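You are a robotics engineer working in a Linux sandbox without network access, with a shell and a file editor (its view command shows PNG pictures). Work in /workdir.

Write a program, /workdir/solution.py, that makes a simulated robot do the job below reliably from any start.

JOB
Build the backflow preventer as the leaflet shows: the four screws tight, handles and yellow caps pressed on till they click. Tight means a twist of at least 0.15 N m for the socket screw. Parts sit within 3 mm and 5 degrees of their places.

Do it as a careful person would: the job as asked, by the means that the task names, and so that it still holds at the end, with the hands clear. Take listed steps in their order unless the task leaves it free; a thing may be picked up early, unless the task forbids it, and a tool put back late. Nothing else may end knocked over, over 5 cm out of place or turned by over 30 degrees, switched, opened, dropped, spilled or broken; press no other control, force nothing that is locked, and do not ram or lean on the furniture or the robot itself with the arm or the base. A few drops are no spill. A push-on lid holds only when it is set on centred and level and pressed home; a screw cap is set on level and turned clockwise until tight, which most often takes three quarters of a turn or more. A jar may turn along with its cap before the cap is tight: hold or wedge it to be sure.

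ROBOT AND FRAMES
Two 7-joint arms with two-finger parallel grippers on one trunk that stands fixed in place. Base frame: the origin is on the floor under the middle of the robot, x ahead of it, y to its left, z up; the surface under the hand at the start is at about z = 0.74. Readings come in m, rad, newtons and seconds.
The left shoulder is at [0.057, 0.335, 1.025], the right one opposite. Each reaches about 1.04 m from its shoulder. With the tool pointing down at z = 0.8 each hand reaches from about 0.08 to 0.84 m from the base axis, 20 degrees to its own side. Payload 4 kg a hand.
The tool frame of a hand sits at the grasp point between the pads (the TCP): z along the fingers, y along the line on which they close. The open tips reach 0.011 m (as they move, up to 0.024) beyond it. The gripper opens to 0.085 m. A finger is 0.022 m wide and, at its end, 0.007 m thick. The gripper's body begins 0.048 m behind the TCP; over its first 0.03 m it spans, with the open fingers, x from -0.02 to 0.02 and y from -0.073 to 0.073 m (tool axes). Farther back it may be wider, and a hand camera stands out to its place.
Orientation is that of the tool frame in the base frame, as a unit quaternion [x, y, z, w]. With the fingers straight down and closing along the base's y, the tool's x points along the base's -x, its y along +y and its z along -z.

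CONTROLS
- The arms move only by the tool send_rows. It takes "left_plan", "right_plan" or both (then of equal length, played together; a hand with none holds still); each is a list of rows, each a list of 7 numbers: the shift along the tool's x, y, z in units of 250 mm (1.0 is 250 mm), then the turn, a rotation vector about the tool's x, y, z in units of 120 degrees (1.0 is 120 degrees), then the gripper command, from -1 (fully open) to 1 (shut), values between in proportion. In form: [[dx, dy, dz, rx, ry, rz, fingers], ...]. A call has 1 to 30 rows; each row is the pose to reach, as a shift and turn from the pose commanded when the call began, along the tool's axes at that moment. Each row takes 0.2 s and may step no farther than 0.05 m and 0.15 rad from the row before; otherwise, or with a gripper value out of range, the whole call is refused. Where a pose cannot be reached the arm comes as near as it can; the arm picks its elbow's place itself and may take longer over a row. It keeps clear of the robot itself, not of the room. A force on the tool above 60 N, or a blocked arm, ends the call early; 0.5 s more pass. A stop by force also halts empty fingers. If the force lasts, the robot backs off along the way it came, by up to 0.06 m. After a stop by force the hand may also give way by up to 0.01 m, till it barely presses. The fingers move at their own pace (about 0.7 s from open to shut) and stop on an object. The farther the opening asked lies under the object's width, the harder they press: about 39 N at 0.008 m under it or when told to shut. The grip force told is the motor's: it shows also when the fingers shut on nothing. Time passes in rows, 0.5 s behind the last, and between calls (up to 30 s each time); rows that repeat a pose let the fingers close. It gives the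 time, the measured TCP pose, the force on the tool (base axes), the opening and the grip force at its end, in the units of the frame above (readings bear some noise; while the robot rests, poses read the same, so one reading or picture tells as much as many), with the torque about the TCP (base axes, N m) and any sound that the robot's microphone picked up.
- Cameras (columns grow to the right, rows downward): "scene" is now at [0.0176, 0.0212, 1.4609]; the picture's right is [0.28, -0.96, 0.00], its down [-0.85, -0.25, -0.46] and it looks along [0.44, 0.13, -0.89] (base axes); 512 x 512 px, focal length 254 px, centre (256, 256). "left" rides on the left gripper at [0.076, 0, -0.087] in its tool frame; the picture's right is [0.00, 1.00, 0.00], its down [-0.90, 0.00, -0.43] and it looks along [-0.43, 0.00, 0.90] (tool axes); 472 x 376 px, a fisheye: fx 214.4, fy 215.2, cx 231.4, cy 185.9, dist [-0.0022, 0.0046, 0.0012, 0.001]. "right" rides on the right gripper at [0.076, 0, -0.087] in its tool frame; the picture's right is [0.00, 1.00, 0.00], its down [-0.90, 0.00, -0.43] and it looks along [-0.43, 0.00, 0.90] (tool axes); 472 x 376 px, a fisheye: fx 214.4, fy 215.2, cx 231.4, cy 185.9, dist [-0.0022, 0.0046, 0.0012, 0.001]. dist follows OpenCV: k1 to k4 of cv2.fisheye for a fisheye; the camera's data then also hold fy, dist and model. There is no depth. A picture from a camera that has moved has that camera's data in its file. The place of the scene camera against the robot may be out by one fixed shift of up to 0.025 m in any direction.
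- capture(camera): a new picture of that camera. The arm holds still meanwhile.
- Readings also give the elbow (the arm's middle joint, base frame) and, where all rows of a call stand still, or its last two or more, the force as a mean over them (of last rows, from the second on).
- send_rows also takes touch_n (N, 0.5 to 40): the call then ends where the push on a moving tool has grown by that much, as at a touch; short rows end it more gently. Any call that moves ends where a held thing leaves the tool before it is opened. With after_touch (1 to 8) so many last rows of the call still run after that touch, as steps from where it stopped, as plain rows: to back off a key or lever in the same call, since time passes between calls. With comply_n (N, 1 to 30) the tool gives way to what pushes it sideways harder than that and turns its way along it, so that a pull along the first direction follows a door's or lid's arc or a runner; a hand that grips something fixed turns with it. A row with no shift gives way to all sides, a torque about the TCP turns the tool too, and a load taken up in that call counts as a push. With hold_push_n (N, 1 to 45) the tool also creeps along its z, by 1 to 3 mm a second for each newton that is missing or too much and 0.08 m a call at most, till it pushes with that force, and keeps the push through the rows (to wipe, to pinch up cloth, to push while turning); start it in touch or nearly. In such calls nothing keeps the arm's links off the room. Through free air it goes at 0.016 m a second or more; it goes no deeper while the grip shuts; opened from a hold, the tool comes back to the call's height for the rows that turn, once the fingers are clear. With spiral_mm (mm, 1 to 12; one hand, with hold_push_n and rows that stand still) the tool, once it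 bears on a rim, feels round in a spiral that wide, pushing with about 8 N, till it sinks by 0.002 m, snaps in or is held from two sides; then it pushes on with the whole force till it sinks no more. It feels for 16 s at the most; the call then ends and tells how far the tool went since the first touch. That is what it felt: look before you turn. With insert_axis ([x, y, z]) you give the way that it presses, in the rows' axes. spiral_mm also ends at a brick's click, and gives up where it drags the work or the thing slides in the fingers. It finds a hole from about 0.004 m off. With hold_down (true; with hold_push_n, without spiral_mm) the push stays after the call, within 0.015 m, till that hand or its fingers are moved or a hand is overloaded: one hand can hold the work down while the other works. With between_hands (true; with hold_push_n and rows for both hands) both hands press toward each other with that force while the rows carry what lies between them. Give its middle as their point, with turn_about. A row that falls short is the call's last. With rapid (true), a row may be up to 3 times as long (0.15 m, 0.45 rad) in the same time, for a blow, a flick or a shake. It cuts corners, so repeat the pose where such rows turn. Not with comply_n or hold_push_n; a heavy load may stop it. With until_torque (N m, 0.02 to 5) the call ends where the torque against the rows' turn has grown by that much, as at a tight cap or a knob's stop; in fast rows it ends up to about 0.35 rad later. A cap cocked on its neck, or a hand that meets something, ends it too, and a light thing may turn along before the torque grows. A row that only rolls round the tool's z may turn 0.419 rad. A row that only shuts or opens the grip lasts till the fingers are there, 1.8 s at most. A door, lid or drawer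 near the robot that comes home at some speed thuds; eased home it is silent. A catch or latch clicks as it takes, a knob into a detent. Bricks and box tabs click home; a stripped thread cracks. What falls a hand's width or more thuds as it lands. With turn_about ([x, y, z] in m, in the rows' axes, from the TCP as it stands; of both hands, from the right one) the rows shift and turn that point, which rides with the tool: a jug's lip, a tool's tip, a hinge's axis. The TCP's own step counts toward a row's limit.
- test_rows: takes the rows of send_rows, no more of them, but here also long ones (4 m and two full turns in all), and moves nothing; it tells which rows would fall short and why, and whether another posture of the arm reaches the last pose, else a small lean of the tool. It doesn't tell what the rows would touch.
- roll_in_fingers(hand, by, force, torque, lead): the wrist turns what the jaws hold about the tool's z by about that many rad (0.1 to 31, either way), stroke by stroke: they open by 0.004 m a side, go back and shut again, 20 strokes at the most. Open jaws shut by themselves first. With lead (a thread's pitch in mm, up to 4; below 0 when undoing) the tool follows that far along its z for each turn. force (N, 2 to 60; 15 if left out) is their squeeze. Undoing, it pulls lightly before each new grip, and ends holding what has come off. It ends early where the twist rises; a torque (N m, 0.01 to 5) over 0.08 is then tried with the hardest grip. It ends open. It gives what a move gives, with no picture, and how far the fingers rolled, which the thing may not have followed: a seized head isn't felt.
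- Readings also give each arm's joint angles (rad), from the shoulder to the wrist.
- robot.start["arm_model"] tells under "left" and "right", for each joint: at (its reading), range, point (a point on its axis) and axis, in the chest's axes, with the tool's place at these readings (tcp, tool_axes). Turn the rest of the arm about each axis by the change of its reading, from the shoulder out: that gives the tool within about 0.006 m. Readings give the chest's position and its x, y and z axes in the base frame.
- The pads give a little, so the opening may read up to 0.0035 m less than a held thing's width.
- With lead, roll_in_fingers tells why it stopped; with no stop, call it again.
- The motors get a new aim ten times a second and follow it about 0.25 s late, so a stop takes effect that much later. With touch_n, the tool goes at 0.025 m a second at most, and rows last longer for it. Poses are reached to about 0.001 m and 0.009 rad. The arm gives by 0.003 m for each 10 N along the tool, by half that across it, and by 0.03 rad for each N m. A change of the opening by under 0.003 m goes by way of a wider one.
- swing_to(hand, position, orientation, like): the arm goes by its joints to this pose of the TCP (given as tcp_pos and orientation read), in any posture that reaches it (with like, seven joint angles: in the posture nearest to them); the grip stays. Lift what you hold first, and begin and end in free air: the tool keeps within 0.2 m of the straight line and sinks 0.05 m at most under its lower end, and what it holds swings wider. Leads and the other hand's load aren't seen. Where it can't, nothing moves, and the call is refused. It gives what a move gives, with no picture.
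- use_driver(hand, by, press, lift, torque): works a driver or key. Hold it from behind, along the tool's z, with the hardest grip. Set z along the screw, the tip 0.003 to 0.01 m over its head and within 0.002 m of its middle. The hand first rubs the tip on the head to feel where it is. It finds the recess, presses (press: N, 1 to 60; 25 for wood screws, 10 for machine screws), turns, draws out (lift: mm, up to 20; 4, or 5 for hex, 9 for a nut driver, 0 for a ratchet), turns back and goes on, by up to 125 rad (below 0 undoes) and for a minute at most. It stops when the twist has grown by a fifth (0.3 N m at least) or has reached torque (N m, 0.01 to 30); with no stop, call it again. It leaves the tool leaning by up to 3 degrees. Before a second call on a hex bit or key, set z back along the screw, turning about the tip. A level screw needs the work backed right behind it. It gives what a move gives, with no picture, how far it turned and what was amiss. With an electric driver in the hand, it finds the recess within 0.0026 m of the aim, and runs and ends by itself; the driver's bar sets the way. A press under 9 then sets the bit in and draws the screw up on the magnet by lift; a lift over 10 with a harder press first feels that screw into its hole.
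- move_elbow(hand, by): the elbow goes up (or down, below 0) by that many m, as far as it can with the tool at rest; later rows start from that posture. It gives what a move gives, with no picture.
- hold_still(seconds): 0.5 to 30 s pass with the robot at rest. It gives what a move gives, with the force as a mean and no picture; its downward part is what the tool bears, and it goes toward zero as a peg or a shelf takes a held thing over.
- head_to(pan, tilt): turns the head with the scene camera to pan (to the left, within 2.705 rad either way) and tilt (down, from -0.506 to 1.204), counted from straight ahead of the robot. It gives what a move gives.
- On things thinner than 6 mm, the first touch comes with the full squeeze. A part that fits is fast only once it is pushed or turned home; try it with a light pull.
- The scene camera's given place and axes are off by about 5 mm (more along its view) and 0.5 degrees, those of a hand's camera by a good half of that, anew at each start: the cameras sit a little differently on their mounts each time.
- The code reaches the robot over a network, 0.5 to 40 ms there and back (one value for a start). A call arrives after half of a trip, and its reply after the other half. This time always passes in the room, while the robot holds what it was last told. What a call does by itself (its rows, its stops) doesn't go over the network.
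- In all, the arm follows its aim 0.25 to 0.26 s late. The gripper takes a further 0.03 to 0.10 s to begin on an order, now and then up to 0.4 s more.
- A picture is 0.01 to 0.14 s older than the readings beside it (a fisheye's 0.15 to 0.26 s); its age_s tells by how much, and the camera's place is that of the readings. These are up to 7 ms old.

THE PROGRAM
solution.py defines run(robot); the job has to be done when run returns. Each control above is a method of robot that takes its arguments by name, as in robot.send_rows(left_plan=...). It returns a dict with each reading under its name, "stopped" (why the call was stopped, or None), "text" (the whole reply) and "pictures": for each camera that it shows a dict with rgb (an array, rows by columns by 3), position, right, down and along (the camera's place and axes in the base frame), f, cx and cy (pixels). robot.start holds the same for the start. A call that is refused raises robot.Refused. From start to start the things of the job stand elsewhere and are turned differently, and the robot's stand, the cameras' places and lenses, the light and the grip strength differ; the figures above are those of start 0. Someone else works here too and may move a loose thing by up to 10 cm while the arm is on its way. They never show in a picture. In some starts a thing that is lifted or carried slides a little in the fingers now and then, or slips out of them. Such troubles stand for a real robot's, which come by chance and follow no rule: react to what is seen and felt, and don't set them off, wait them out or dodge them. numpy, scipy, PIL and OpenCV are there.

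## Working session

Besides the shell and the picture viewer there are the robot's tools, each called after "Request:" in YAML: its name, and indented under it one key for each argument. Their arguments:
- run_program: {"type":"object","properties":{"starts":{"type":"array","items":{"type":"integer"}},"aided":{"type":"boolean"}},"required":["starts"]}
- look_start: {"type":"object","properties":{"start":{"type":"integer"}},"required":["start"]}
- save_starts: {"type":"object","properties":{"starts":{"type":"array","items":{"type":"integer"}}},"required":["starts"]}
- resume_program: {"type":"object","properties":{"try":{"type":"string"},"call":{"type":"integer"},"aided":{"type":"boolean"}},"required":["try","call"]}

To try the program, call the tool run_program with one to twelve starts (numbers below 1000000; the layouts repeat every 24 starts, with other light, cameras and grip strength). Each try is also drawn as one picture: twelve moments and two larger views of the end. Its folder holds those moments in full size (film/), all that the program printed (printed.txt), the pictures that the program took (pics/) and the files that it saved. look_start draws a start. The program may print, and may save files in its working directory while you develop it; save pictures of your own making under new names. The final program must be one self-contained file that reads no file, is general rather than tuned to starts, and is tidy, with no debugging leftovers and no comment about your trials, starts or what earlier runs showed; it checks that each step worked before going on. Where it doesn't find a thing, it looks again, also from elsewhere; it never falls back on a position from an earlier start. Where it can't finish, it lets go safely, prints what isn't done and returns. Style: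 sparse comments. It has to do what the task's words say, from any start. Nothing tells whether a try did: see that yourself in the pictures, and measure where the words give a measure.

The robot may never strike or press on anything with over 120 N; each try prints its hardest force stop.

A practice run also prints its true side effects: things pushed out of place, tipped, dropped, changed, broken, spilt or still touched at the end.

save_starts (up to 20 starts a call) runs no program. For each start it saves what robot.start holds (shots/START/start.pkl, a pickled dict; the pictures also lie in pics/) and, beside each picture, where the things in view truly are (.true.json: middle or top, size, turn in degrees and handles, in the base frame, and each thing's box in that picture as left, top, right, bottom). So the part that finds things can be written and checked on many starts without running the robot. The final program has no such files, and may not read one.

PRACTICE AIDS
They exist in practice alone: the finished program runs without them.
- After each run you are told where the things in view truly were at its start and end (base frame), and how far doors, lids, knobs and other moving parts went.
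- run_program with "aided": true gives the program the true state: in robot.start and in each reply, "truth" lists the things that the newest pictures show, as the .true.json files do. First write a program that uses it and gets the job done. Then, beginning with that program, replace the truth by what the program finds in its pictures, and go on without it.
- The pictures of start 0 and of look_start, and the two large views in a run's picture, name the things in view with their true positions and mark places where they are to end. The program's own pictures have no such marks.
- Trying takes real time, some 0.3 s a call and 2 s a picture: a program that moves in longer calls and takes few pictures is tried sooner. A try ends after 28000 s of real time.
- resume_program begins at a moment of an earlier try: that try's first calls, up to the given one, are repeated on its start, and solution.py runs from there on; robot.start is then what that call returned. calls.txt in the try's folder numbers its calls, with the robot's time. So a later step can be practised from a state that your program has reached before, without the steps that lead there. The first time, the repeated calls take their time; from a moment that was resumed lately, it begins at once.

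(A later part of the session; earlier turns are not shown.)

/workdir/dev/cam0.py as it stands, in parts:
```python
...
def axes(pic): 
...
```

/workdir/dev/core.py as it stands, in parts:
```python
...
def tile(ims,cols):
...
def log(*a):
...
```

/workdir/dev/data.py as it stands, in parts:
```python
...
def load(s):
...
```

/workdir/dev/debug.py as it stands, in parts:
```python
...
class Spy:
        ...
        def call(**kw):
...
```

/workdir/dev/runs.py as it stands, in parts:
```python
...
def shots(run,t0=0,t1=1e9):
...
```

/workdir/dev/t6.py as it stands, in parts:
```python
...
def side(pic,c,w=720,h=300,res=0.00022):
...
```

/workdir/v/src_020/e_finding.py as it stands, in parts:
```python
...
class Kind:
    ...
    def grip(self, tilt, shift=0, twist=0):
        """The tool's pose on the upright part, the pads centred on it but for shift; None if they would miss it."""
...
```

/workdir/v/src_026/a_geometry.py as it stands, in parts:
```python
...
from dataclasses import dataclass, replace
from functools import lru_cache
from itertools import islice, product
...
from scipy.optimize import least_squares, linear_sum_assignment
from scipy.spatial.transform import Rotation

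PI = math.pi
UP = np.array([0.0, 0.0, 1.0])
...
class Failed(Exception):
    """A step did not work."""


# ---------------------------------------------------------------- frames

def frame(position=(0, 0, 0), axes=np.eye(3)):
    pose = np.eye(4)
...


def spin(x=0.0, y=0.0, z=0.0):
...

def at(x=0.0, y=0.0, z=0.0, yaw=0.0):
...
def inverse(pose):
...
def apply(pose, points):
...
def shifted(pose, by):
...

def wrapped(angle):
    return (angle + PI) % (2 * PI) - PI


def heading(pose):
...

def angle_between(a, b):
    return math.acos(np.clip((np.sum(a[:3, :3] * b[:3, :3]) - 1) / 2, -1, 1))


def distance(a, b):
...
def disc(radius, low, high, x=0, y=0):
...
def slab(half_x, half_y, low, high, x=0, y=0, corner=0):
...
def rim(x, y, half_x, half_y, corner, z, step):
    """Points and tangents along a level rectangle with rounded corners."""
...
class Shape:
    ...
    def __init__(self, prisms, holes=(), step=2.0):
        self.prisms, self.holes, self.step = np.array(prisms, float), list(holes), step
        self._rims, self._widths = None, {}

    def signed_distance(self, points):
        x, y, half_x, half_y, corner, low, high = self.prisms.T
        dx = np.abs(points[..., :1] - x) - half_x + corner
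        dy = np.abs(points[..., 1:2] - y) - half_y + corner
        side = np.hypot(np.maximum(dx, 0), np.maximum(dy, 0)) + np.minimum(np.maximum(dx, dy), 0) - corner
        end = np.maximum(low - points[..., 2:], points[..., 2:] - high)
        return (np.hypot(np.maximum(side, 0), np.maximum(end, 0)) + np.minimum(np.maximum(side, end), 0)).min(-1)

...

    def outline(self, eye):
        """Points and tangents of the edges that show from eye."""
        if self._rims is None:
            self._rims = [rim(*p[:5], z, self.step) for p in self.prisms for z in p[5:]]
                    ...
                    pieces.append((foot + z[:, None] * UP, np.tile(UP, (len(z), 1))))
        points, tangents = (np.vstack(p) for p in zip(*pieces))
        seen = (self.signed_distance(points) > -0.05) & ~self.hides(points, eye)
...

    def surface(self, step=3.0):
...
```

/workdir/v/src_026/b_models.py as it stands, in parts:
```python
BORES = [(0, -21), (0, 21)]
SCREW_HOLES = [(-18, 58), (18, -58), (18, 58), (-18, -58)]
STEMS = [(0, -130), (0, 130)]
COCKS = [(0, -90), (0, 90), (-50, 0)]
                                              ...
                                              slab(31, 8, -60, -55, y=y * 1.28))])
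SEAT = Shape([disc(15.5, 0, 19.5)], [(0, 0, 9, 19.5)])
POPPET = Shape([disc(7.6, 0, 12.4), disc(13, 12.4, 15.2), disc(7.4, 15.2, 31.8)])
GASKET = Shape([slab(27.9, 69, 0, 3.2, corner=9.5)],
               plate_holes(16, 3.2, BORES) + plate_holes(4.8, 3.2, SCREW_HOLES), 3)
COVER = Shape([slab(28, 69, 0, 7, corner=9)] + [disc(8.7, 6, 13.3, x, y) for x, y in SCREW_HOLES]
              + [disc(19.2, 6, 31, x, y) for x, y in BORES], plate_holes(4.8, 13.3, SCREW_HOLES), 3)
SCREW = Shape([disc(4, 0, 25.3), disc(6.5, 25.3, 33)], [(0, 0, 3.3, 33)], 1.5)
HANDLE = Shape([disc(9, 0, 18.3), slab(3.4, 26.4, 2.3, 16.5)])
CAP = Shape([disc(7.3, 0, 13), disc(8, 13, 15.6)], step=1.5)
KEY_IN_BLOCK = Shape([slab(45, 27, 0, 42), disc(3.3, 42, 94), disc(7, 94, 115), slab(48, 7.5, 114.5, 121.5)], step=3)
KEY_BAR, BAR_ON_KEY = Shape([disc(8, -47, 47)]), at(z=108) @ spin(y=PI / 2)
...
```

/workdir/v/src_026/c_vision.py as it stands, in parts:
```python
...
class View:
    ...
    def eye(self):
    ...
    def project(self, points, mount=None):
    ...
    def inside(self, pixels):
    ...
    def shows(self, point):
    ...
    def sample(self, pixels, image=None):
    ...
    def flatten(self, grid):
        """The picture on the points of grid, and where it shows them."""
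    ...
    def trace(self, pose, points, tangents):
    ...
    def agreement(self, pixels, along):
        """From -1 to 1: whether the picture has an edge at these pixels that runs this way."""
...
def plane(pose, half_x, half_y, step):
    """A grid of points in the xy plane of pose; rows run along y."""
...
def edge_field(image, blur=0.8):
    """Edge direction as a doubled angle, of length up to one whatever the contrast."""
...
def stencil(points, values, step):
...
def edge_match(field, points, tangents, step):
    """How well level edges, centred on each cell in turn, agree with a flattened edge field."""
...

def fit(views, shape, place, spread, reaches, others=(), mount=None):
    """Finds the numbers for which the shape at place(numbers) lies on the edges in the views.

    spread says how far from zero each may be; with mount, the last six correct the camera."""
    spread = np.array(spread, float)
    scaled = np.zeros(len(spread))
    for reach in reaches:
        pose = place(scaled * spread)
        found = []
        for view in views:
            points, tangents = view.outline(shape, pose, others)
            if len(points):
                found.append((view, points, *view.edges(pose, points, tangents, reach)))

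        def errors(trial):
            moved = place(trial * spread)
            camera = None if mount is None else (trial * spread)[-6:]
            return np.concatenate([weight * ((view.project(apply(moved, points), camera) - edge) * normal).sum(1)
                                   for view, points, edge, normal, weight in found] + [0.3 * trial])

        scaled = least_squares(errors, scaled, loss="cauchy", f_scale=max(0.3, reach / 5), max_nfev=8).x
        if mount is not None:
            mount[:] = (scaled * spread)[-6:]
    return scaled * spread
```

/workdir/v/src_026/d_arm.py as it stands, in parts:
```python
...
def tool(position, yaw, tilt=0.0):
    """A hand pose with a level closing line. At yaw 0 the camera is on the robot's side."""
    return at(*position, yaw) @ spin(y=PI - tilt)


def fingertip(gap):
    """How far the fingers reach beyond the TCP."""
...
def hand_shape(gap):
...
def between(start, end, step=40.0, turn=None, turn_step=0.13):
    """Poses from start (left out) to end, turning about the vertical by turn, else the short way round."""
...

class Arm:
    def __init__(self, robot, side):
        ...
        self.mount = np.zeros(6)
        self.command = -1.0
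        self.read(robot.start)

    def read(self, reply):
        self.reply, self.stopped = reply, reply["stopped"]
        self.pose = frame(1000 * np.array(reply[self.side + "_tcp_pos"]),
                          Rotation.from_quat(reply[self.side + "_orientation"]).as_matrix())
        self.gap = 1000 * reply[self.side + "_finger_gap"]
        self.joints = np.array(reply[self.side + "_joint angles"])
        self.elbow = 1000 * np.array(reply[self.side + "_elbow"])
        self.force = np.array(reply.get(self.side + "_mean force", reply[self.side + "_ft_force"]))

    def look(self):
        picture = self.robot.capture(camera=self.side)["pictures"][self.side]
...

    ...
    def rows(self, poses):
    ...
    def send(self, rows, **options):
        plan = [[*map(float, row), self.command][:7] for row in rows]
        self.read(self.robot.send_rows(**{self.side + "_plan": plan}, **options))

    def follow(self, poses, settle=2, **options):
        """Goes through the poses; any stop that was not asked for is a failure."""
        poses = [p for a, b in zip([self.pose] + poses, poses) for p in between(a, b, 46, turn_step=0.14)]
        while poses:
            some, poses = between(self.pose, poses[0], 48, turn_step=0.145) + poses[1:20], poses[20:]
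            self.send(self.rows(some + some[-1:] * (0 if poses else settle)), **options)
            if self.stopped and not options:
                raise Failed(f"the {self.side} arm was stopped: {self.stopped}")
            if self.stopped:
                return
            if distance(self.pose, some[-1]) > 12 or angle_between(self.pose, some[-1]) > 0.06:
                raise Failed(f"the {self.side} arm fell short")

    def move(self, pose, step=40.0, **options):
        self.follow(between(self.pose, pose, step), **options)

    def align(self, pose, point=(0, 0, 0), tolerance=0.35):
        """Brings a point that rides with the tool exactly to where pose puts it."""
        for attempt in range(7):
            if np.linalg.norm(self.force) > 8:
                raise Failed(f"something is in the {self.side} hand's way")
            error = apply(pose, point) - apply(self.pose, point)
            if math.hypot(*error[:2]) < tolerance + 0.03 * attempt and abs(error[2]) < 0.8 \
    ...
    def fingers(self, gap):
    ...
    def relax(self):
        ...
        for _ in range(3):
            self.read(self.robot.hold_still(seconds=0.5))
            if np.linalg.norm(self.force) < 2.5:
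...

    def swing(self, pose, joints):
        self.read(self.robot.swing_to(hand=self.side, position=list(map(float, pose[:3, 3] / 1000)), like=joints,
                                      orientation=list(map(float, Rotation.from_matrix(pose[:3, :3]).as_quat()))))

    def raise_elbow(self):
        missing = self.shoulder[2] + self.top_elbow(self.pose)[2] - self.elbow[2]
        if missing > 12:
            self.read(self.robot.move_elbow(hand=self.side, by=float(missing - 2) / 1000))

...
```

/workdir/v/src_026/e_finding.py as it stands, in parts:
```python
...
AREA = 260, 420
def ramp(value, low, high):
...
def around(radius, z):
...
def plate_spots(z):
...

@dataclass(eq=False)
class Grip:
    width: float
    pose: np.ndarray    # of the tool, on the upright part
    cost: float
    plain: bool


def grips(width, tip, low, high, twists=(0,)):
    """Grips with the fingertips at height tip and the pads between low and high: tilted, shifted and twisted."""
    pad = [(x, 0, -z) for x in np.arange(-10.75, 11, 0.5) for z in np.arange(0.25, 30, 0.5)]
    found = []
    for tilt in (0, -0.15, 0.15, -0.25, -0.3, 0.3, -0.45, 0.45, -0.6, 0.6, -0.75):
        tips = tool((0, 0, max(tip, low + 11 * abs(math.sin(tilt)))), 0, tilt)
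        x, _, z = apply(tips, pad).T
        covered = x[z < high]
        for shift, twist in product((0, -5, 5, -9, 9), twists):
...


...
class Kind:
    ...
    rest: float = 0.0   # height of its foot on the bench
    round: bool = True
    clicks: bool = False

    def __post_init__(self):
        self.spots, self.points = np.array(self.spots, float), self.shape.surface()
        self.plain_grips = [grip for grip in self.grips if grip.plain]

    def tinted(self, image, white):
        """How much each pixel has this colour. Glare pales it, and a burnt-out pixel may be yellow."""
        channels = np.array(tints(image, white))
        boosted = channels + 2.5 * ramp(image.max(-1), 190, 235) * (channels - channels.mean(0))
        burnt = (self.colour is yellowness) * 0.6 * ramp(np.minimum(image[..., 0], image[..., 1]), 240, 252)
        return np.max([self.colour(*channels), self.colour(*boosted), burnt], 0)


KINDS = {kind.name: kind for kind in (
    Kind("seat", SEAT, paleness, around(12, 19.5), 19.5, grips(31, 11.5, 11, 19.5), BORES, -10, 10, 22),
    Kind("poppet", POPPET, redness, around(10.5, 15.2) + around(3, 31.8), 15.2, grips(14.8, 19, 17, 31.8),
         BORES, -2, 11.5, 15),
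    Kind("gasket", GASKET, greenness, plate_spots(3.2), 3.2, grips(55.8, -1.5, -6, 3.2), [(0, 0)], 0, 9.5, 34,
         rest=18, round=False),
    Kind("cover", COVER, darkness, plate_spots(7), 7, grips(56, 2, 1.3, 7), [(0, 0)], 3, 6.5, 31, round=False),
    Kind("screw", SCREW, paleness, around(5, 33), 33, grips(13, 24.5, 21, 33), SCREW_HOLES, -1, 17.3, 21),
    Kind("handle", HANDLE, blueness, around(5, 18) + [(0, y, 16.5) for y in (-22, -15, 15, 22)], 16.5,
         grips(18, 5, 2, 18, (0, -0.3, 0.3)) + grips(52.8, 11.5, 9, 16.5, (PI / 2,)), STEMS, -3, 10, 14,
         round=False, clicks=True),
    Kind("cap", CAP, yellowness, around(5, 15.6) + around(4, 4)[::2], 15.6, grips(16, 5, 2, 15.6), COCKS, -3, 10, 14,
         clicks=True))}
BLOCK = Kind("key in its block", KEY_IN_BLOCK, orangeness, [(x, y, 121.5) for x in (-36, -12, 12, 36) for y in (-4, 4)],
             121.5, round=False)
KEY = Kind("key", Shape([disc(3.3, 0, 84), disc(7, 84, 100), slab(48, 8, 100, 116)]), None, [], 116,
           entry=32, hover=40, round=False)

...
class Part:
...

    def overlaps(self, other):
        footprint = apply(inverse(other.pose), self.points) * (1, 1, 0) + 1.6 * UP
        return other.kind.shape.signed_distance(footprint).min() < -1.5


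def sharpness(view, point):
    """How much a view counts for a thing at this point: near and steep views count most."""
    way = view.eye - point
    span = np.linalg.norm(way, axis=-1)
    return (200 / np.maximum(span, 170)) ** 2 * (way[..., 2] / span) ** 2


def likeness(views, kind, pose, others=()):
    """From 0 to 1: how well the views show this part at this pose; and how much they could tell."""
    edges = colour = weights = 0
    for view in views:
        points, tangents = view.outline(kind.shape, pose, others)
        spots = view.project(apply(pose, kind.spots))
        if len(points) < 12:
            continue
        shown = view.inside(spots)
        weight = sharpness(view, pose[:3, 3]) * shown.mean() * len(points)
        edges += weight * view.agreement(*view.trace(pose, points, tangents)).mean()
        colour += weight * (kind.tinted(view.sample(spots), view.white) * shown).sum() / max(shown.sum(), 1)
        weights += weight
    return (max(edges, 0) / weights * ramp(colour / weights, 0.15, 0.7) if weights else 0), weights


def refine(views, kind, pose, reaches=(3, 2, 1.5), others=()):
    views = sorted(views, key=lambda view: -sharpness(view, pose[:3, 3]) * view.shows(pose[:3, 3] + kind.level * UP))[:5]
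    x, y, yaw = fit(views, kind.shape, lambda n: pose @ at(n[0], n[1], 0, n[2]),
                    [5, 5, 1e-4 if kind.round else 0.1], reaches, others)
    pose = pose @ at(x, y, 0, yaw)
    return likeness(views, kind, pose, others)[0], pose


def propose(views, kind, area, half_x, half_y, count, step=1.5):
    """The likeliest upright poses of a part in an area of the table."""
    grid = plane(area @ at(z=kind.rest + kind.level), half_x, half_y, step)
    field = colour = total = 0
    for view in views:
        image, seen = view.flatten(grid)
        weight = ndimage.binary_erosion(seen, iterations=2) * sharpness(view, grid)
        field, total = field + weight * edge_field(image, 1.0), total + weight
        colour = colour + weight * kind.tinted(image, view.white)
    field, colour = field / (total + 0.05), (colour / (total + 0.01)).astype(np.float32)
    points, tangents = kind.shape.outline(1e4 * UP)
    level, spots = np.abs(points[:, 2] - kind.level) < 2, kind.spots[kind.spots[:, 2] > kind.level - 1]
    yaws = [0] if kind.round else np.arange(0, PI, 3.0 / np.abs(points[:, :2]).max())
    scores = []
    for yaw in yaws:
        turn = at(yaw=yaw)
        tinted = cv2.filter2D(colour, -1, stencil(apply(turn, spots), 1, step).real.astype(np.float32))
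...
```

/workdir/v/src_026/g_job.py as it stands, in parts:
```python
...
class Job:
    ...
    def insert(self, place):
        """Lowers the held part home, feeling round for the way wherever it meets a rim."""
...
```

```bash
cd /workdir; python3 - <<'E'
def edit(p,*pairs):
    s=open(p).read()
    for a,b in pairs:
        if isinstance(a,tuple): i=s.index(a[0]); j=s.index(a[1],i) if a[1] else len(s); s=s[:i]+b+s[j:]
        else:
            assert s.count(a)==1,(p,a,s.count(a)); s=s.replace(a,b)
    open(p,'w').write(s)
import inspect
open('dev/ed.py','w').write('''def edit(p,*pairs):
    p='/workdir/'+p; s=open(p).read()
    for a,b in pairs:
        if isinstance(a,tuple): i=s.index(a[0]); j=s.index(a[1],i) if a[1] else len(s); s=s[:i]+b+s[j:]
        else:
            assert s.count(a)==1,(p,a,s.count(a)); s=s.replace(a,b)
    open(p,'w').write(s)
''')
edit('src/a_geometry.py',
('''    """A step did not work."""
''','''    """A step did not work."""


class Missing(Failed):
    """A part is not where it should be."""
'''),
('from functools import lru_cache','from functools import cached_property, lru_cache'),
('from scipy.spatial.transform','from scipy.spatial import ConvexHull, KDTree\nfrom scipy.spatial.transform'),
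('''def wrapped(''','''def turned(pose, point, turn):
    """The pose turned about a point, by a rotation vector in the base's axes."""
    return frame(point) @ spin(*turn) @ frame(-point) @ pose


def wrapped('''),
('''def angle_between(''','''def lean(pose):
    """The angle between the pose's z and the vertical."""
    return math.acos(min(abs(pose[2, 2]), 1))


def angle_between('''),
(('        self._rims, self._widths = None, {}','\n\n    def signed'),'        self._widths = {}'),
(('    def outline(self, eye):','        points, tangents = (np.vstack(p)'),'''    @cached_property
    def rims(self):
        return ([rim(*p[:5], z, self.step) for p in self.prisms for z in p[5:]]
                + [rim(x, y, r, r, r, z, self.step) for x, y, r, z in self.holes])

    @cached_property
    def hull(self):
        points = self.surface(8)
        return points[ConvexHull(points).vertices]

    def lowest(self, pose):
        return (self.hull @ pose[2, :3]).min() + pose[2, 3]

    def outline(self, eye):
        """Points and tangents of the edges that show from eye."""
        pieces = list(self.rims)
        for x, y, half_x, half_y, radius, low, high in self.prisms:
            way, feet = eye[:2] - (x, y), []
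            if half_x == half_y == radius < np.linalg.norm(way):
                angles = math.atan2(way[1], way[0]) + np.array([-1, 1]) * math.acos(radius / np.linalg.norm(way))
                feet = [(x + radius * math.cos(a), y + radius * math.sin(a), 0) for a in angles]
            elif not radius:
                feet = [(x + a * half_x, y + b * half_y, 0) for a, b in product((-1, 1), repeat=2)]
            z = np.arange(low + 1, high - 0.5, self.step)
            pieces += [(foot + z[:, None] * UP, np.tile(UP, (len(z), 1))) for foot in feet]
'''))
edit('src/b_models.py',
('[(0, 0, 9, 19.5)])','[(0, 0, 9, 19.5), (0, 0, 9, 0)])'),
('slab(3.4, 26.4, 2.3, 16.5)])','slab(3.4, 26.4, 2.3, 16.5)], [(0, 0, 4.6, 0)])'),
('disc(8, 13, 15.6)], step=1.5)','disc(8, 13, 15.6)], [(0, 0, 5.3, 0)], 1.5)'))
edit('src/c_vision.py',
(('def fit(views',''),'''def fit(views, shape, place, spread, reaches, others=(), mount=None):
    """Finds the numbers for which the shape at place(numbers) lies on the edges in the views.

    spread says how far from zero each may be; with mount, the last six correct the camera."""
    scale = np.diag(np.array(spread, float))[:, np.flatnonzero(spread)]
    scaled = np.zeros(scale.shape[1])
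    for reach in reaches:
        pose = place(scale @ scaled)
        found = []
        for view in views:
            points, tangents = view.outline(shape, pose, others)
            if len(points):
                found.append((view, points, *view.edges(pose, points, tangents, reach)))

        def errors(trial):
            moved = place(scale @ trial)
            camera = None if mount is None else (scale @ trial)[-6:]
            return np.concatenate([weight * ((view.project(apply(moved, points), camera) - edge) * normal).sum(1)
                                   for view, points, edge, normal, weight in found] + [0.3 * trial])

        scaled = least_squares(errors, scaled, loss="cauchy", f_scale=max(0.3, reach / 5), max_nfev=8).x
        if mount is not None:
            mount[:] = (scale @ scaled)[-6:]
    return scale @ scaled
'''))
edit('src/d_arm.py',
('''class Arm:''','''@dataclass
class Load:
    part: object
    held: np.ndarray    # its pose in the hand
    width: float


class Arm:'''),
('''        self.command = -1.0
''','''        self.command, self.load, self.heard = -1.0, None, ""
'''),
('''        self.reply, self.stopped = reply, reply["stopped"]
''','''        self.reply = reply  #D
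        self.stopped = reply["stopped"]
        self.heard += str(reply.get("heard", ""))
'''),
('''    def look(self):''','''    def call(self, control, **arguments):
        try:
            self.read(control(**arguments))
        except self.robot.Refused as refusal:
            raise Failed(f"the robot refused a move: {refusal}") from None
        if self.load and (self.gap < self.load.width - 4.5 or "left the tool" in (self.stopped or "")):
            load, self.load = self.load, None
            self.fingers(load.width + 7)
            raise Missing(f"the {load.part.kind.name} slipped out of the fingers")

    def look(self):'''),
('self.read(self.robot.send_rows(**{self.side + "_plan": plan}, **options))','self.call(self.robot.send_rows, **{self.side + "_plan": plan}, **options)'),
(('    def follow(self','    def move(self'),'''    def follow(self, poses, settle=2, **options):
        """Goes through the poses; any stop that was not asked for is a failure."""
        poses = [p for a, b in zip([self.pose] + poses, poses) for p in between(a, b, 46, turn_step=0.14)]
        setbacks = 0
        while poses:
            some, poses = between(self.pose, poses[0], 48, turn_step=0.145) + poses[1:20], poses[20:]
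            self.send(self.rows(some + some[-1:] * (0 if poses else settle)), **options)
            if "left the tool" in (self.stopped or ""):
                poses = some[min(range(len(some)), key=lambda k: distance(some[k], self.pose)):] + poses
            elif self.stopped and options:
                return
            elif self.stopped:
                raise Failed(f"the {self.side} arm was stopped: {self.stopped}")
            elif distance(self.pose, some[-1]) > 12 or angle_between(self.pose, some[-1]) > 0.06:
                poses.insert(0, some[-1])
            else:
                continue
            setbacks += 1
            if setbacks > 2 or np.linalg.norm(self.force) > 8:
                raise Failed(f"the {self.side} arm fell short")

'''),
('self.read(self.robot.hold_still(seconds=0.5))','self.call(self.robot.hold_still, seconds=0.5)'),
(('        self.read(self.robot.swing_to','\n\n    def raise_elbow'),'''        self.call(self.robot.swing_to, hand=self.side, position=(pose[:3, 3] / 1000).tolist(), like=joints,
                  orientation=Rotation.from_matrix(pose[:3, :3]).as_quat().tolist())'''),
('self.read(self.robot.move_elbow(hand=self.side, by=float(missing - 2) / 1000))','self.call(self.robot.move_elbow, hand=self.side, by=float(missing - 2) / 1000)'),
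('        self.joints = np.array(reply[self.side + "_joint angles"])\n',''),
('At yaw 0 the camera is on the robot\'s side."""','At yaw 0 the camera is on the robot\'s side; tilt lowers it."""'))

edit('src/e_finding.py',
(('def grips(width','@dataclass(eq=False)\nclass Kind'),'''def grips(width, tip, low, high, twists=(0,), cost=0):
    """Grips with the fingertips at height tip and the pads between low and high: tilted, shifted and twisted."""
    pad = [(x, 0, -z) for x in np.arange(-10.75, 11, 0.5) for z in np.arange(0.25, 30, 0.5)]
    found = []
    for tilt in (0, -0.15, 0.15, -0.25, -0.3, 0.3, -0.45, 0.45, -0.6, 0.6, -0.75, -0.95, -1.15):
        tips = tool((0, 0, max(tip, low + 11 * abs(math.sin(tilt)))), 0, tilt)
        x, _, z = apply(tips, pad).T
        covered = x[z < high]
        for shift, twist in product((0, -5, 5, -9, 9), twists):
            offset = shift - covered.mean()
            if np.sum(np.abs(covered + offset) < 1) >= min(24, 5 * (high - low)):
                pose = at(yaw=twist) @ shifted(tips, (offset, 0, 0)) @ at(z=-fingertip(width))
                found.append(Grip(width, pose, cost + 7 * abs(tilt) + (shift / 4) ** 2 + 3 * abs(twist),
                                  not (shift or twist or cost or tilt == -0.25 or tilt < -0.7)))
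    return found


def slant_grips(shape, width, low, high, twist=0):
    """Grips from all sides on the stretch of a part from low to high, for setting it back on its feet."""
    stretch = np.arange(low + 0.25, high, 0.5)[:, None] * UP
    found = []
    for tilt, across, deep in product(np.arange(-14, 15) * PI / 16, (0, -4, 4, -7, 7), (3, 6)):
        pose = at(yaw=twist) @ tool((0, 0, (low + high) / 2), 0, tilt) @ at(across, 0, deep - fingertip(width))
        x, _, z = apply(inverse(pose), stretch).T
        contact = 0.5 * np.sum((np.abs(x) < 10) & (z < fingertip(width) - 1))
        if abs(tilt) > 0.3 and contact >= 4 \\
                and hand_shape(width + 2).signed_distance(apply(inverse(pose), shape.hull)).min() > 0:
            found.append(Grip(width, pose, 6 + max(10 - contact, 0) + abs(across) / 5 + (deep < 5), False))
    return found


'''),
('''    round: bool = True
    clicks: bool = False
''','''    falls: list = ()    # other ways to rest: tilt, and height of the clearest edges
    stretch: tuple = ()  # where it can be gripped then
    round: bool = True
    clicks: bool = False
'''),
('''        self.plain_grips = [grip for grip in self.grips if grip.plain]
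''','''        self.plain_grips = [grip for grip in self.grips if grip.plain]
        self.middle = self.points[:, 2].max() / 2 * UP
        self.stances = [(at(z=self.rest), self.rest + self.level)]
        for tilt, level in self.falls:
            pose = spin(y=tilt) @ frame(-self.middle)
            self.stances.append((shifted(pose, -self.shape.lowest(pose) * UP), level))

    @cached_property
    def slant_grips(self):
        return slant_grips(self.shape, *self.stretch) if self.stretch else []
'''),
(('KINDS = {','BLOCK = Kind'),'''KINDS = {kind.name: kind for kind in (
    Kind("seat", SEAT, paleness, around(12, 19.5), 19.5, grips(31, 11.5, 11, 19.5), BORES, -10, 10, 22,
         falls=[(PI / 2, 17)], stretch=(31, 0, 19.5)),
    Kind("poppet", POPPET, redness, around(10.5, 15.2) + around(3, 31.8), 15.2, grips(14.8, 19, 17, 31.8),
         BORES, -2, 11.5, 15, falls=[(1.16, 14), (1.9, 11), (PI, 19)], stretch=(14.8, 18, 31.8)),
    Kind("gasket", GASKET, greenness, plate_spots(3.2), 3.2,
         grips(55.8, -1.5, -6, 3.2) + grips(55.8, 0.9, 0.9, 3.2, cost=5), [(0, 0)], 0, 9.5, 34,
         rest=18, falls=[(0, 3.2)], round=False),
    Kind("cover", COVER, darkness, plate_spots(7), 7, grips(56, 2, 1.3, 7), [(0, 0)], 3, 6.5, 31, round=False),
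    Kind("screw", SCREW, paleness, around(5, 33), 33, grips(13, 24.5, 21, 33), SCREW_HOLES, -1, 17.3, 21,
         falls=[(1.45, 6), (PI, 7.7)], stretch=(13, 25.3, 33)),
    Kind("handle", HANDLE, blueness, around(5, 18) + [(0, y, 16.5) for y in (-22, -15, 15, 22)], 16.5,
         grips(18, 5, 2, 18, (0, -0.3, 0.3)) + grips(52.8, 11.5, 9, 16.5, (PI / 2,)), STEMS, -3, 10, 14,
         falls=[(PI / 2, 11), (PI, 16)], stretch=(52.8, 2.3, 16.5, PI / 2), round=False, clicks=True),
    Kind("cap", CAP, yellowness, around(5, 15.6) + around(4, 4)[::2], 15.6, grips(16, 5, 2, 15.6), COCKS, -3, 10, 14,
         falls=[(1.52, 9), (PI, 15.6)], stretch=(16, 0, 15.6), clicks=True))}
'''),
('''    pose: np.ndarray

    @property
    def points(self):''','''    pose: np.ndarray
    examined: bool = False

    @property
    def middle(self):
        return apply(self.pose, self.kind.middle)

    @property
    def upright(self):
        return self.pose[2, 2] > 0.97

    @property
    def points(self):'''),
(('    def overlaps(self','def sharpness'),'''    def overlaps(self, other):
        """Whether the middle of one lies over or under the other."""
        return any(a.kind.shape.signed_distance(apply(inverse(a.pose), b.middle + np.arange(-40, 41)[:, None] * UP)).min()
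                   < 3 for a, b in ((self, other), (other, self)))

    def level(self):
        """Turns it about its axis till its y is level, as the fingers will."""
        if lean(self.pose) > (0.01 if self.kind.round else 0.8):
            self.pose = self.pose @ at(yaw=wrapped(2 * math.atan2(self.pose[2, 1], self.pose[2, 0])) / 2)


'''),
(('def likeness(',''),'''def likeness(views, kind, pose, others=()):
    """From 0 to 1: how well the views show this part at this pose; and how much they could tell."""
    edges = colour = weights = 0
    for view in views:
        points, tangents = view.outline(kind.shape, pose, others)
        spots = view.project(apply(pose, kind.spots))
        if len(points) < 12:
            continue
        shown = view.inside(spots)
        weight = sharpness(view, pose[:3, 3]) * shown.mean() * len(points)
        edges += weight * view.agreement(*view.trace(pose, points, tangents)).mean()
        colour += weight * (kind.tinted(view.sample(spots), view.white) * shown).sum() / max(shown.sum(), 1)
        weights += weight
    return (max(edges, 0) / weights * ramp(colour / weights, 0.15, 0.7) if weights else 0), weights


@dataclass(eq=False)
class Sighting(Part):
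    score: float = 0.0
    rank: float = 0.0   # favours the pose that explains more edges


def refine(views, kind, pose, reaches=(3, 2, 1.5), others=(), free=0.0):
    """Fits a part's pose to the views: on its level, or with free also in height and tilt."""
    middle = apply(pose, kind.middle)
    views = sorted(views, key=lambda view: -sharpness(view, middle) * view.shows(apply(pose, kind.level * UP)))[:5]

    def place(numbers):
        return shifted(turned(pose, middle, numbers[3:6]), numbers[:3]) @ at(yaw=numbers[6])

    spread = [5, 5, 5 * free, 0.2 * free, 0.2 * free, 0.15 * (lean(pose) > 0.1), 0.1 * (not kind.round)]
    fitted = place(fit(views, kind.shape, place, spread, reaches, others))
    score, weight = likeness(views, kind, fitted, others)
    return Sighting(kind, fitted, score=score, rank=score * weight ** 0.3)


def propose(views, kind, stance, level, area, half_x, half_y, count, step=1.5):
    """The likeliest poses of a part that rests in this stance on a level area."""
    grid = plane(area @ at(z=level), half_x, half_y, step)
    field = colour = total = 0
    for view in views:
        image, seen = view.flatten(grid)
        weight = ndimage.binary_erosion(seen, iterations=2) * sharpness(view, grid)
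        field, total = field + weight * edge_field(image, 1.0), total + weight
        colour = colour + weight * kind.tinted(image, view.white)
    field, colour = field / (total + 0.05), (colour / (total + 0.01)).astype(np.float32)
    points, tangents = kind.shape.outline(apply(inverse(stance), 1e4 * UP))
    points, tangents, spots = apply(stance, points), tangents @ stance[:3, :3].T, apply(stance, kind.spots)
    lying = lean(stance) > 0.1
    near = np.abs(points[:, 2] - level) < (8 if lying else 2.5)
    spots = spots[(spots[:, 2] > level - 1) | (stance[2, 2] < 0.99)]
    yaws = np.arange(0, 2 * PI if lying else 0.01 if kind.round else PI, 3.0 / np.abs(points[:, :2]).max())
    scores = []
    for yaw in yaws:
        turn = at(yaw=yaw)
        tinted = cv2.filter2D(colour, -1, stencil(apply(turn, spots), 1, step).real.astype(np.float32))
        scores.append(edge_match(field, apply(turn, points[near]), apply(turn, tangents[near]), step)
                      * ramp(tinted, 0.1, 0.7))
    best, turns = np.max(scores, 0), np.argmax(scores, 0)
    peaks = np.argwhere((best == ndimage.maximum_filter(best, 9)) & (best > 0.1))
    poses = [at(*grid[row, column][:2], area[2, 3], heading(area) + yaws[turns[row, column]])
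             for row, column in sorted(peaks, key=lambda cell: -best[tuple(cell)])[:count]]
    return [pose @ at(yaw=turn) @ stance for pose in poses for turn in ((0, PI) if lying else (0,))]


def distinct(sightings, known=()):
    """The sightings, best first, that lie apart from the known parts and from better ones."""
    chosen = []
    for sighting in sightings:
        if not any(sighting.overlaps(other) for other in [*known, *chosen]):
            chosen.append(sighting)
    return chosen


def find_parts(views, area):
    """The key and the parts that stand on the bench."""
    found = [refine(views, kind, pose) for kind in (BLOCK, *KINDS.values())
             for pose in propose(views, kind, *kind.stances[0], area, *AREA, 3 * len(kind.places) + 2)]
    globals()['FOUND'] = [(p.score, p) for p in found]  #D
    parts = []
    for part in distinct(sorted(found, key=lambda part: -part.score)):
        if part.score > 0.28 and sum(p.kind is part.kind for p in parts) < max(len(part.kind.places), 1):
            parts.append(part)
            log('   found', part.kind.name, '%.2f' % part.score, part.pose[:3, 3], '%.0f' % np.degrees(heading(part.pose)))  #D
    return parts


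def find_slide(view, hand, load):
    """The held part's pose in the hand if the view shows that it has slid, else None."""
    shape, offset = (KEY_BAR, BAR_ON_KEY) if load.part.kind is KEY else (load.part.kind.shape, np.eye(4))
    pads = (fingertip(load.width) - 5) * UP

    def slid(x, z, turn):
        return shifted(turned(load.held, pads, (0, turn, 0)), (x, 0, z))

    def match(numbers):
        pose = hand @ slid(*numbers) @ offset
        points, tangents = view.outline(shape, pose)
        return view.agreement(*view.trace(pose, points, tangents)).mean() if len(points) > 12 else 0

    def settle(start, spread, reaches):
        return start + fit([view], shape, lambda n: hand @ slid(*start + n) @ offset, spread, reaches)

    def worth(numbers):
        return match(numbers) - 0.0015 * (numbers[0] ** 2 + numbers[1] ** 2) - 0.3 * numbers[2] ** 2

    starts = [np.array([0.82 * shift, 0.58 * shift, turn]) for shift in np.arange(-5, 5.1, 1.25)
              for turn in np.arange(-0.36, 0.37, 0.09)]
    best = max((settle(start, [0.5, 0.5, 0.05], (2, 1.5)) for start in sorted(starts, key=worth)[-4:]), key=worth)
    still = max((np.array([0.82 * shift, 0.58 * shift, turn]) for shift in (-0.8, -0.4, 0, 0.4, 0.8)
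                 for turn in (-0.04, 0, 0.04)), key=match)
    log('   in hand', load.part.kind.name, best * (1, 1, 57.3), 'match %.2f worth %.2f still %.2f' % (match(best), worth(best), match(still)))  #D
    globals()['SLIDE'] = best, worth(best), match(still), slid(*best)  #D
    return slid(*best) if worth(best) > max(match(still) + 0.08, 0.3) else None
'''))
E
cat > dev/u7.py <<'E'
from runs import *
import core
# in-hand pictures with the nominal pose in the hand, rebuilt from the logs
data=[]
for s in (12,13,15,16,17,19,21,23,24,26,33,34):
    run='026_start%d'%s; b,V=shots(run); L=open(f'runs/{run}/log.txt').read().split('\n'); cur=None
    for i,l in enumerate(L):
        m=re.search(r'PLAN (\w+) .* w (\d+)\+\d+ \[([^\]]*)\] -> (.*)',l)
        if m: cur=dict(k=m.group(1),w=float(m.group(2)),p=np.array(m.group(3).split(),float),n=0,d=np.zeros(2),a=0,place=m.group(4))
        if 'HEAD' in l: cur=None
        m=re.search(r'found (\w+) [0-9.]+ \[([^\]]*)\] (-?\d+)',l)
        if m: V[0].__dict__.setdefault('found',[]).append((np.array(m.group(2).split(),float),float(m.group(3))))
        if cur is None: continue
        m=re.search(r'close look [0-9.]+ \[([^\]]*)\] ([-0-9.]+)',l)
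        if m: cur['d']=np.array(m.group(1).split(),float); cur['a']=float(m.group(2))
        if 'in hand' in l or 'inspect' in l:
            t=float(l.split()[0]); v=min(V,key=lambda v:abs(v.t-t)); K=KINDS[cur['k']]
            if cur['n']==0:
                p=apply(b,cur['p']); f=min(V[0].found,key=lambda f:np.linalg.norm(f[0]-p))
                if np.linalg.norm(f[0]-p)>3 and not K.round: cur=None; continue
                P=at(p[0]+cur['d'][0],p[1]+cur['d'][1],p[2],np.radians(f[1]+cur['a'])); cur['held']=inverse(v.tool)@P; cur['held'][1,3]=0
            elif 'in hand' in l and cur['n']==1: data.append((s,t,cur['k'],cur['w'],cur['held'],v))
            elif 'inspect' in l: data.append((s,t,cur['k'],None,b@at(*map(float,cur['place'].strip('[] ').split())),v))
            cur['n']+=1
for d in data: d[-1].truth=None
pickle.dump([(s,t,k,w,h,dict(rgb=v.rgb.astype(np.uint8),given=v.given,focal=v.focal,centre=v.centre,fisheye=v.fisheye,mount=v.mount,tool=v.tool,gap=v.gap)) for s,t,k,w,h,v in data],open('v/inhand.pkl','wb')); print(len(data))
E
export OMP_NUM_THREADS=1 OPENBLAS_NUM_THREADS=1; timeout 550 python3 dev/u7.py
```

```text
339
```

```bash
cd /workdir && wc -l src/*.py dev/debug.py && cat src/a_geometry.py src/b_models.py
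```

```text
  186 src/a_geometry.py
   31 src/b_models.py
  169 src/c_vision.py
  231 src/d_arm.py
  385 src/e_finding.py
  137 src/f_planning.py
  576 src/g_job.py
   41 dev/debug.py
 1756 total
"""Builds the backflow preventer. Lengths are in mm, angles in rad, forces in N."""
import math
from collections import defaultdict
from dataclasses import dataclass, replace
from functools import cached_property, lru_cache
from itertools import islice, product

import cv2
import numpy as np
from scipy import ndimage
from scipy.optimize import least_squares, linear_sum_assignment
from scipy.spatial import ConvexHull, KDTree
from scipy.spatial.transform import Rotation

PI = math.pi
UP = np.array([0.0, 0.0, 1.0])
TABLE = 740.0
FLANGE_HEIGHT = 60.0
LEAFLET_LEAN = 0.61


class Failed(Exception):
    """A step did not work."""


class Missing(Failed):
    """A part is not where it should be."""


# ---------------------------------------------------------------- frames

def frame(position=(0, 0, 0), axes=np.eye(3)):
    pose = np.eye(4)
    pose[:3, :3], pose[:3, 3] = axes, position
    return pose


def spin(x=0.0, y=0.0, z=0.0):
    return frame(axes=Rotation.from_rotvec([x, y, z]).as_matrix())


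def at(x=0.0, y=0.0, z=0.0, yaw=0.0):
    c, s = math.cos(yaw), math.sin(yaw)
    return np.array([[c, -s, 0, x], [s, c, 0, y], [0, 0, 1, z], [0, 0, 0, 1.0]])


def inverse(pose):
    return frame(-pose[:3, 3] @ pose[:3, :3], pose[:3, :3].T)


def apply(pose, points):
    return np.asarray(points, float) @ pose[:3, :3].T + pose[:3, 3]


def shifted(pose, by):
    return frame(pose[:3, 3] + by, pose[:3, :3])


def turned(pose, point, turn):
    """The pose turned about a point, by a rotation vector in the base's axes."""
    return frame(point) @ spin(*turn) @ frame(-point) @ pose


def wrapped(angle):
    return (angle + PI) % (2 * PI) - PI


def heading(pose):
    return math.atan2(-pose[0, 1], pose[1, 1])


def lean(pose):
    """The angle between the pose's z and the vertical."""
    return math.acos(min(abs(pose[2, 2]), 1))


def angle_between(a, b):
    return math.acos(np.clip((np.sum(a[:3, :3] * b[:3, :3]) - 1) / 2, -1, 1))


def distance(a, b):
    return float(np.linalg.norm(a[:3, 3] - b[:3, 3]))


# ---------------------------------------------------------------- shapes

def disc(radius, low, high, x=0, y=0):
    return x, y, radius, radius, radius, low, high


def slab(half_x, half_y, low, high, x=0, y=0, corner=0):
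    return x, y, half_x, half_y, corner, low, high


def rim(x, y, half_x, half_y, corner, z, step):
    """Points and tangents along a level rectangle with rounded corners."""
    points, tangents = [], []
    for k, (sx, sy) in enumerate(((1, 1), (-1, 1), (-1, -1), (1, -1))):
        centre = np.array([x + sx * (half_x - corner), y + sy * (half_y - corner), z])
        count = math.ceil(corner * PI / 2 / step)
        for a in (k + (np.arange(count) + 0.5) / max(count, 1)) * PI / 2:
            points.append(centre + corner * np.array([math.cos(a), math.sin(a), 0]))
            tangents.append([-math.sin(a), math.cos(a), 0])
        a, length = (k + 1) * PI / 2, 2 * ((half_x, half_y)[k % 2] - corner)
        out, along = np.array([math.cos(a), math.sin(a), 0]), np.array([-math.sin(a), math.cos(a), 0])
        count = math.ceil(length / step)
        for s in (np.arange(count) + 0.5) / max(count, 1) * length:
            points.append(centre + corner * out + s * along)
            tangents.append(along)
    return np.array(points), np.array(tangents)


class Shape:
    """A union of upright prisms. Holes are circles (x, y, radius, z) on their faces."""

    def __init__(self, prisms, holes=(), step=2.0):
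        self.prisms, self.holes, self.step = np.array(prisms, float), list(holes), step
        self._widths = {}

    def signed_distance(self, points):
        x, y, half_x, half_y, corner, low, high = self.prisms.T
        dx = np.abs(points[..., :1] - x) - half_x + corner
        dy = np.abs(points[..., 1:2] - y) - half_y + corner
        side = np.hypot(np.maximum(dx, 0), np.maximum(dy, 0)) + np.minimum(np.maximum(dx, dy), 0) - corner
        end = np.maximum(low - points[..., 2:], points[..., 2:] - high)
        return (np.hypot(np.maximum(side, 0), np.maximum(end, 0)) + np.minimum(np.maximum(side, end), 0)).min(-1)

    def may_be_near(self, columns, limit):
        """A quick test of points, given as columns, against the shape's width at their height."""
        x, y, half_x, half_y, _, low, high = self.prisms.T
        base = low.min() - limit - 2
        if limit not in self._widths:
            levels = np.arange(base, high.max() + limit + 4)[:, None]
            there = (levels > low - limit - 1) & (levels < high + limit)
            self._widths[limit] = [((np.abs(middle) + half + limit) * there).max(1).astype(np.float32)
                                   for middle, half in ((x, half_x), (y, half_y))]
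        wide, deep = (widths.take((columns[2] - base).astype(int), mode="clip") for widths in self._widths[limit])
        return (np.abs(columns[0]) < wide) & (np.abs(columns[1]) < deep)

    def hides(self, points, eye):
        """Which points the shape covers as seen from eye."""
        rays = eye - points
        rays /= np.linalg.norm(rays, axis=1, keepdims=True)
        reach = 1.2 * 1.28 ** np.arange(19)
        return (self.signed_distance(points[:, None] + reach[:, None] * rays[:, None]) < -0.05).any(1)

    @cached_property
    def rims(self):
        return ([rim(*p[:5], z, self.step) for p in self.prisms for z in p[5:]]
                + [rim(x, y, r, r, r, z, self.step) for x, y, r, z in self.holes])

    @cached_property
    def hull(self):
        points = self.surface(8)
        return points[ConvexHull(points).vertices]

    def lowest(self, pose):
        return (self.hull @ pose[2, :3]).min() + pose[2, 3]

    def outline(self, eye):
        """Points and tangents of the edges that show from eye."""
        pieces = list(self.rims)
        for x, y, half_x, half_y, radius, low, high in self.prisms:
            way, feet = eye[:2] - (x, y), []
            if half_x == half_y == radius < np.linalg.norm(way):
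                angles = math.atan2(way[1], way[0]) + np.array([-1, 1]) * math.acos(radius / np.linalg.norm(way))
                feet = [(x + radius * math.cos(a), y + radius * math.sin(a), 0) for a in angles]
            elif not radius:
                feet = [(x + a * half_x, y + b * half_y, 0) for a, b in product((-1, 1), repeat=2)]
            z = np.arange(low + 1, high - 0.5, self.step)
            pieces += [(foot + z[:, None] * UP, np.tile(UP, (len(z), 1))) for foot in feet]
        points, tangents = (np.vstack(p) for p in zip(*pieces))
        seen = (self.signed_distance(points) > -0.05) & ~self.hides(points, eye)
        return points[seen], tangents[seen]

    def surface(self, step=3.0):
        rings = []
        for x, y, half_x, half_y, corner, low, high in self.prisms:
            ring = rim(x, y, half_x, half_y, corner, 0, step)[0]
            ring = np.vstack([ring, [(x + a * half_x, y + b * half_y, 0) for a in (-1, 1) for b in (-1, 1)
                                     if not corner] or ring[:1]])
            rings += [ring + z * UP for z in np.linspace(low, high, 2 + int((high - low) / step / 1.5))]
            for share in np.arange(0, 1, 2 * step / min(half_x, half_y)):
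                rings.append((ring[::2] - (x, y, 0)) * share + (x, y, high))
        points = np.vstack(rings)
        return points[self.signed_distance(points) > -0.5]


BORES = [(0, -21), (0, 21)]
SCREW_HOLES = [(-18, 58), (18, -58), (18, 58), (-18, -58)]
STEMS = [(0, -130), (0, 130)]
COCKS = [(0, -90), (0, 90), (-50, 0)]


def plate_holes(radius, z, places):
    return [(x, y, radius, z) for x, y in places]


FLANGE = Shape([slab(28, 69, -0.1, 0, corner=9)], plate_holes(15.7, 0, BORES) + plate_holes(4, 0, SCREW_HOLES), 3)
BODY = Shape([slab(28, 69, -10, 0, corner=9), slab(22, 43, -60, -10), slab(14, 185, -47, -17),
              slab(14, 7, -37, -23, x=-36), disc(6.5, -38, -12, -50, 0)]
             + [disc(8.5, -17, -4, x, y) for x, y in COCKS] + [disc(5, -4, 7, x, y) for x, y in COCKS]
             + [p for _, y in STEMS for p in (slab(18, 27, -50, -14, y=y), disc(9, -14, -4, y=y),
                                              slab(4, 4, -4, 7, y=y), slab(18, 8, -60, -14, y=y * 1.28),
                                              slab(31, 8, -60, -55, y=y * 1.28))])
SEAT = Shape([disc(15.5, 0, 19.5)], [(0, 0, 9, 19.5), (0, 0, 9, 0)])
POPPET = Shape([disc(7.6, 0, 12.4), disc(13, 12.4, 15.2), disc(7.4, 15.2, 31.8)])
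GASKET = Shape([slab(27.9, 69, 0, 3.2, corner=9.5)],
               plate_holes(16, 3.2, BORES) + plate_holes(4.8, 3.2, SCREW_HOLES), 3)
COVER = Shape([slab(28, 69, 0, 7, corner=9)] + [disc(8.7, 6, 13.3, x, y) for x, y in SCREW_HOLES]
              + [disc(19.2, 6, 31, x, y) for x, y in BORES], plate_holes(4.8, 13.3, SCREW_HOLES), 3)
SCREW = Shape([disc(4, 0, 25.3), disc(6.5, 25.3, 33)], [(0, 0, 3.3, 33)], 1.5)
HANDLE = Shape([disc(9, 0, 18.3), slab(3.4, 26.4, 2.3, 16.5)], [(0, 0, 4.6, 0)])
CAP = Shape([disc(7.3, 0, 13), disc(8, 13, 15.6)], [(0, 0, 5.3, 0)], 1.5)
KEY_IN_BLOCK = Shape([slab(45, 27, 0, 42), disc(3.3, 42, 94), disc(7, 94, 115), slab(48, 7.5, 114.5, 121.5)], step=3)
KEY_BAR, BAR_ON_KEY = Shape([disc(8, -47, 47)]), at(z=108) @ spin(y=PI / 2)
BODY_POINTS = BODY.surface()
```

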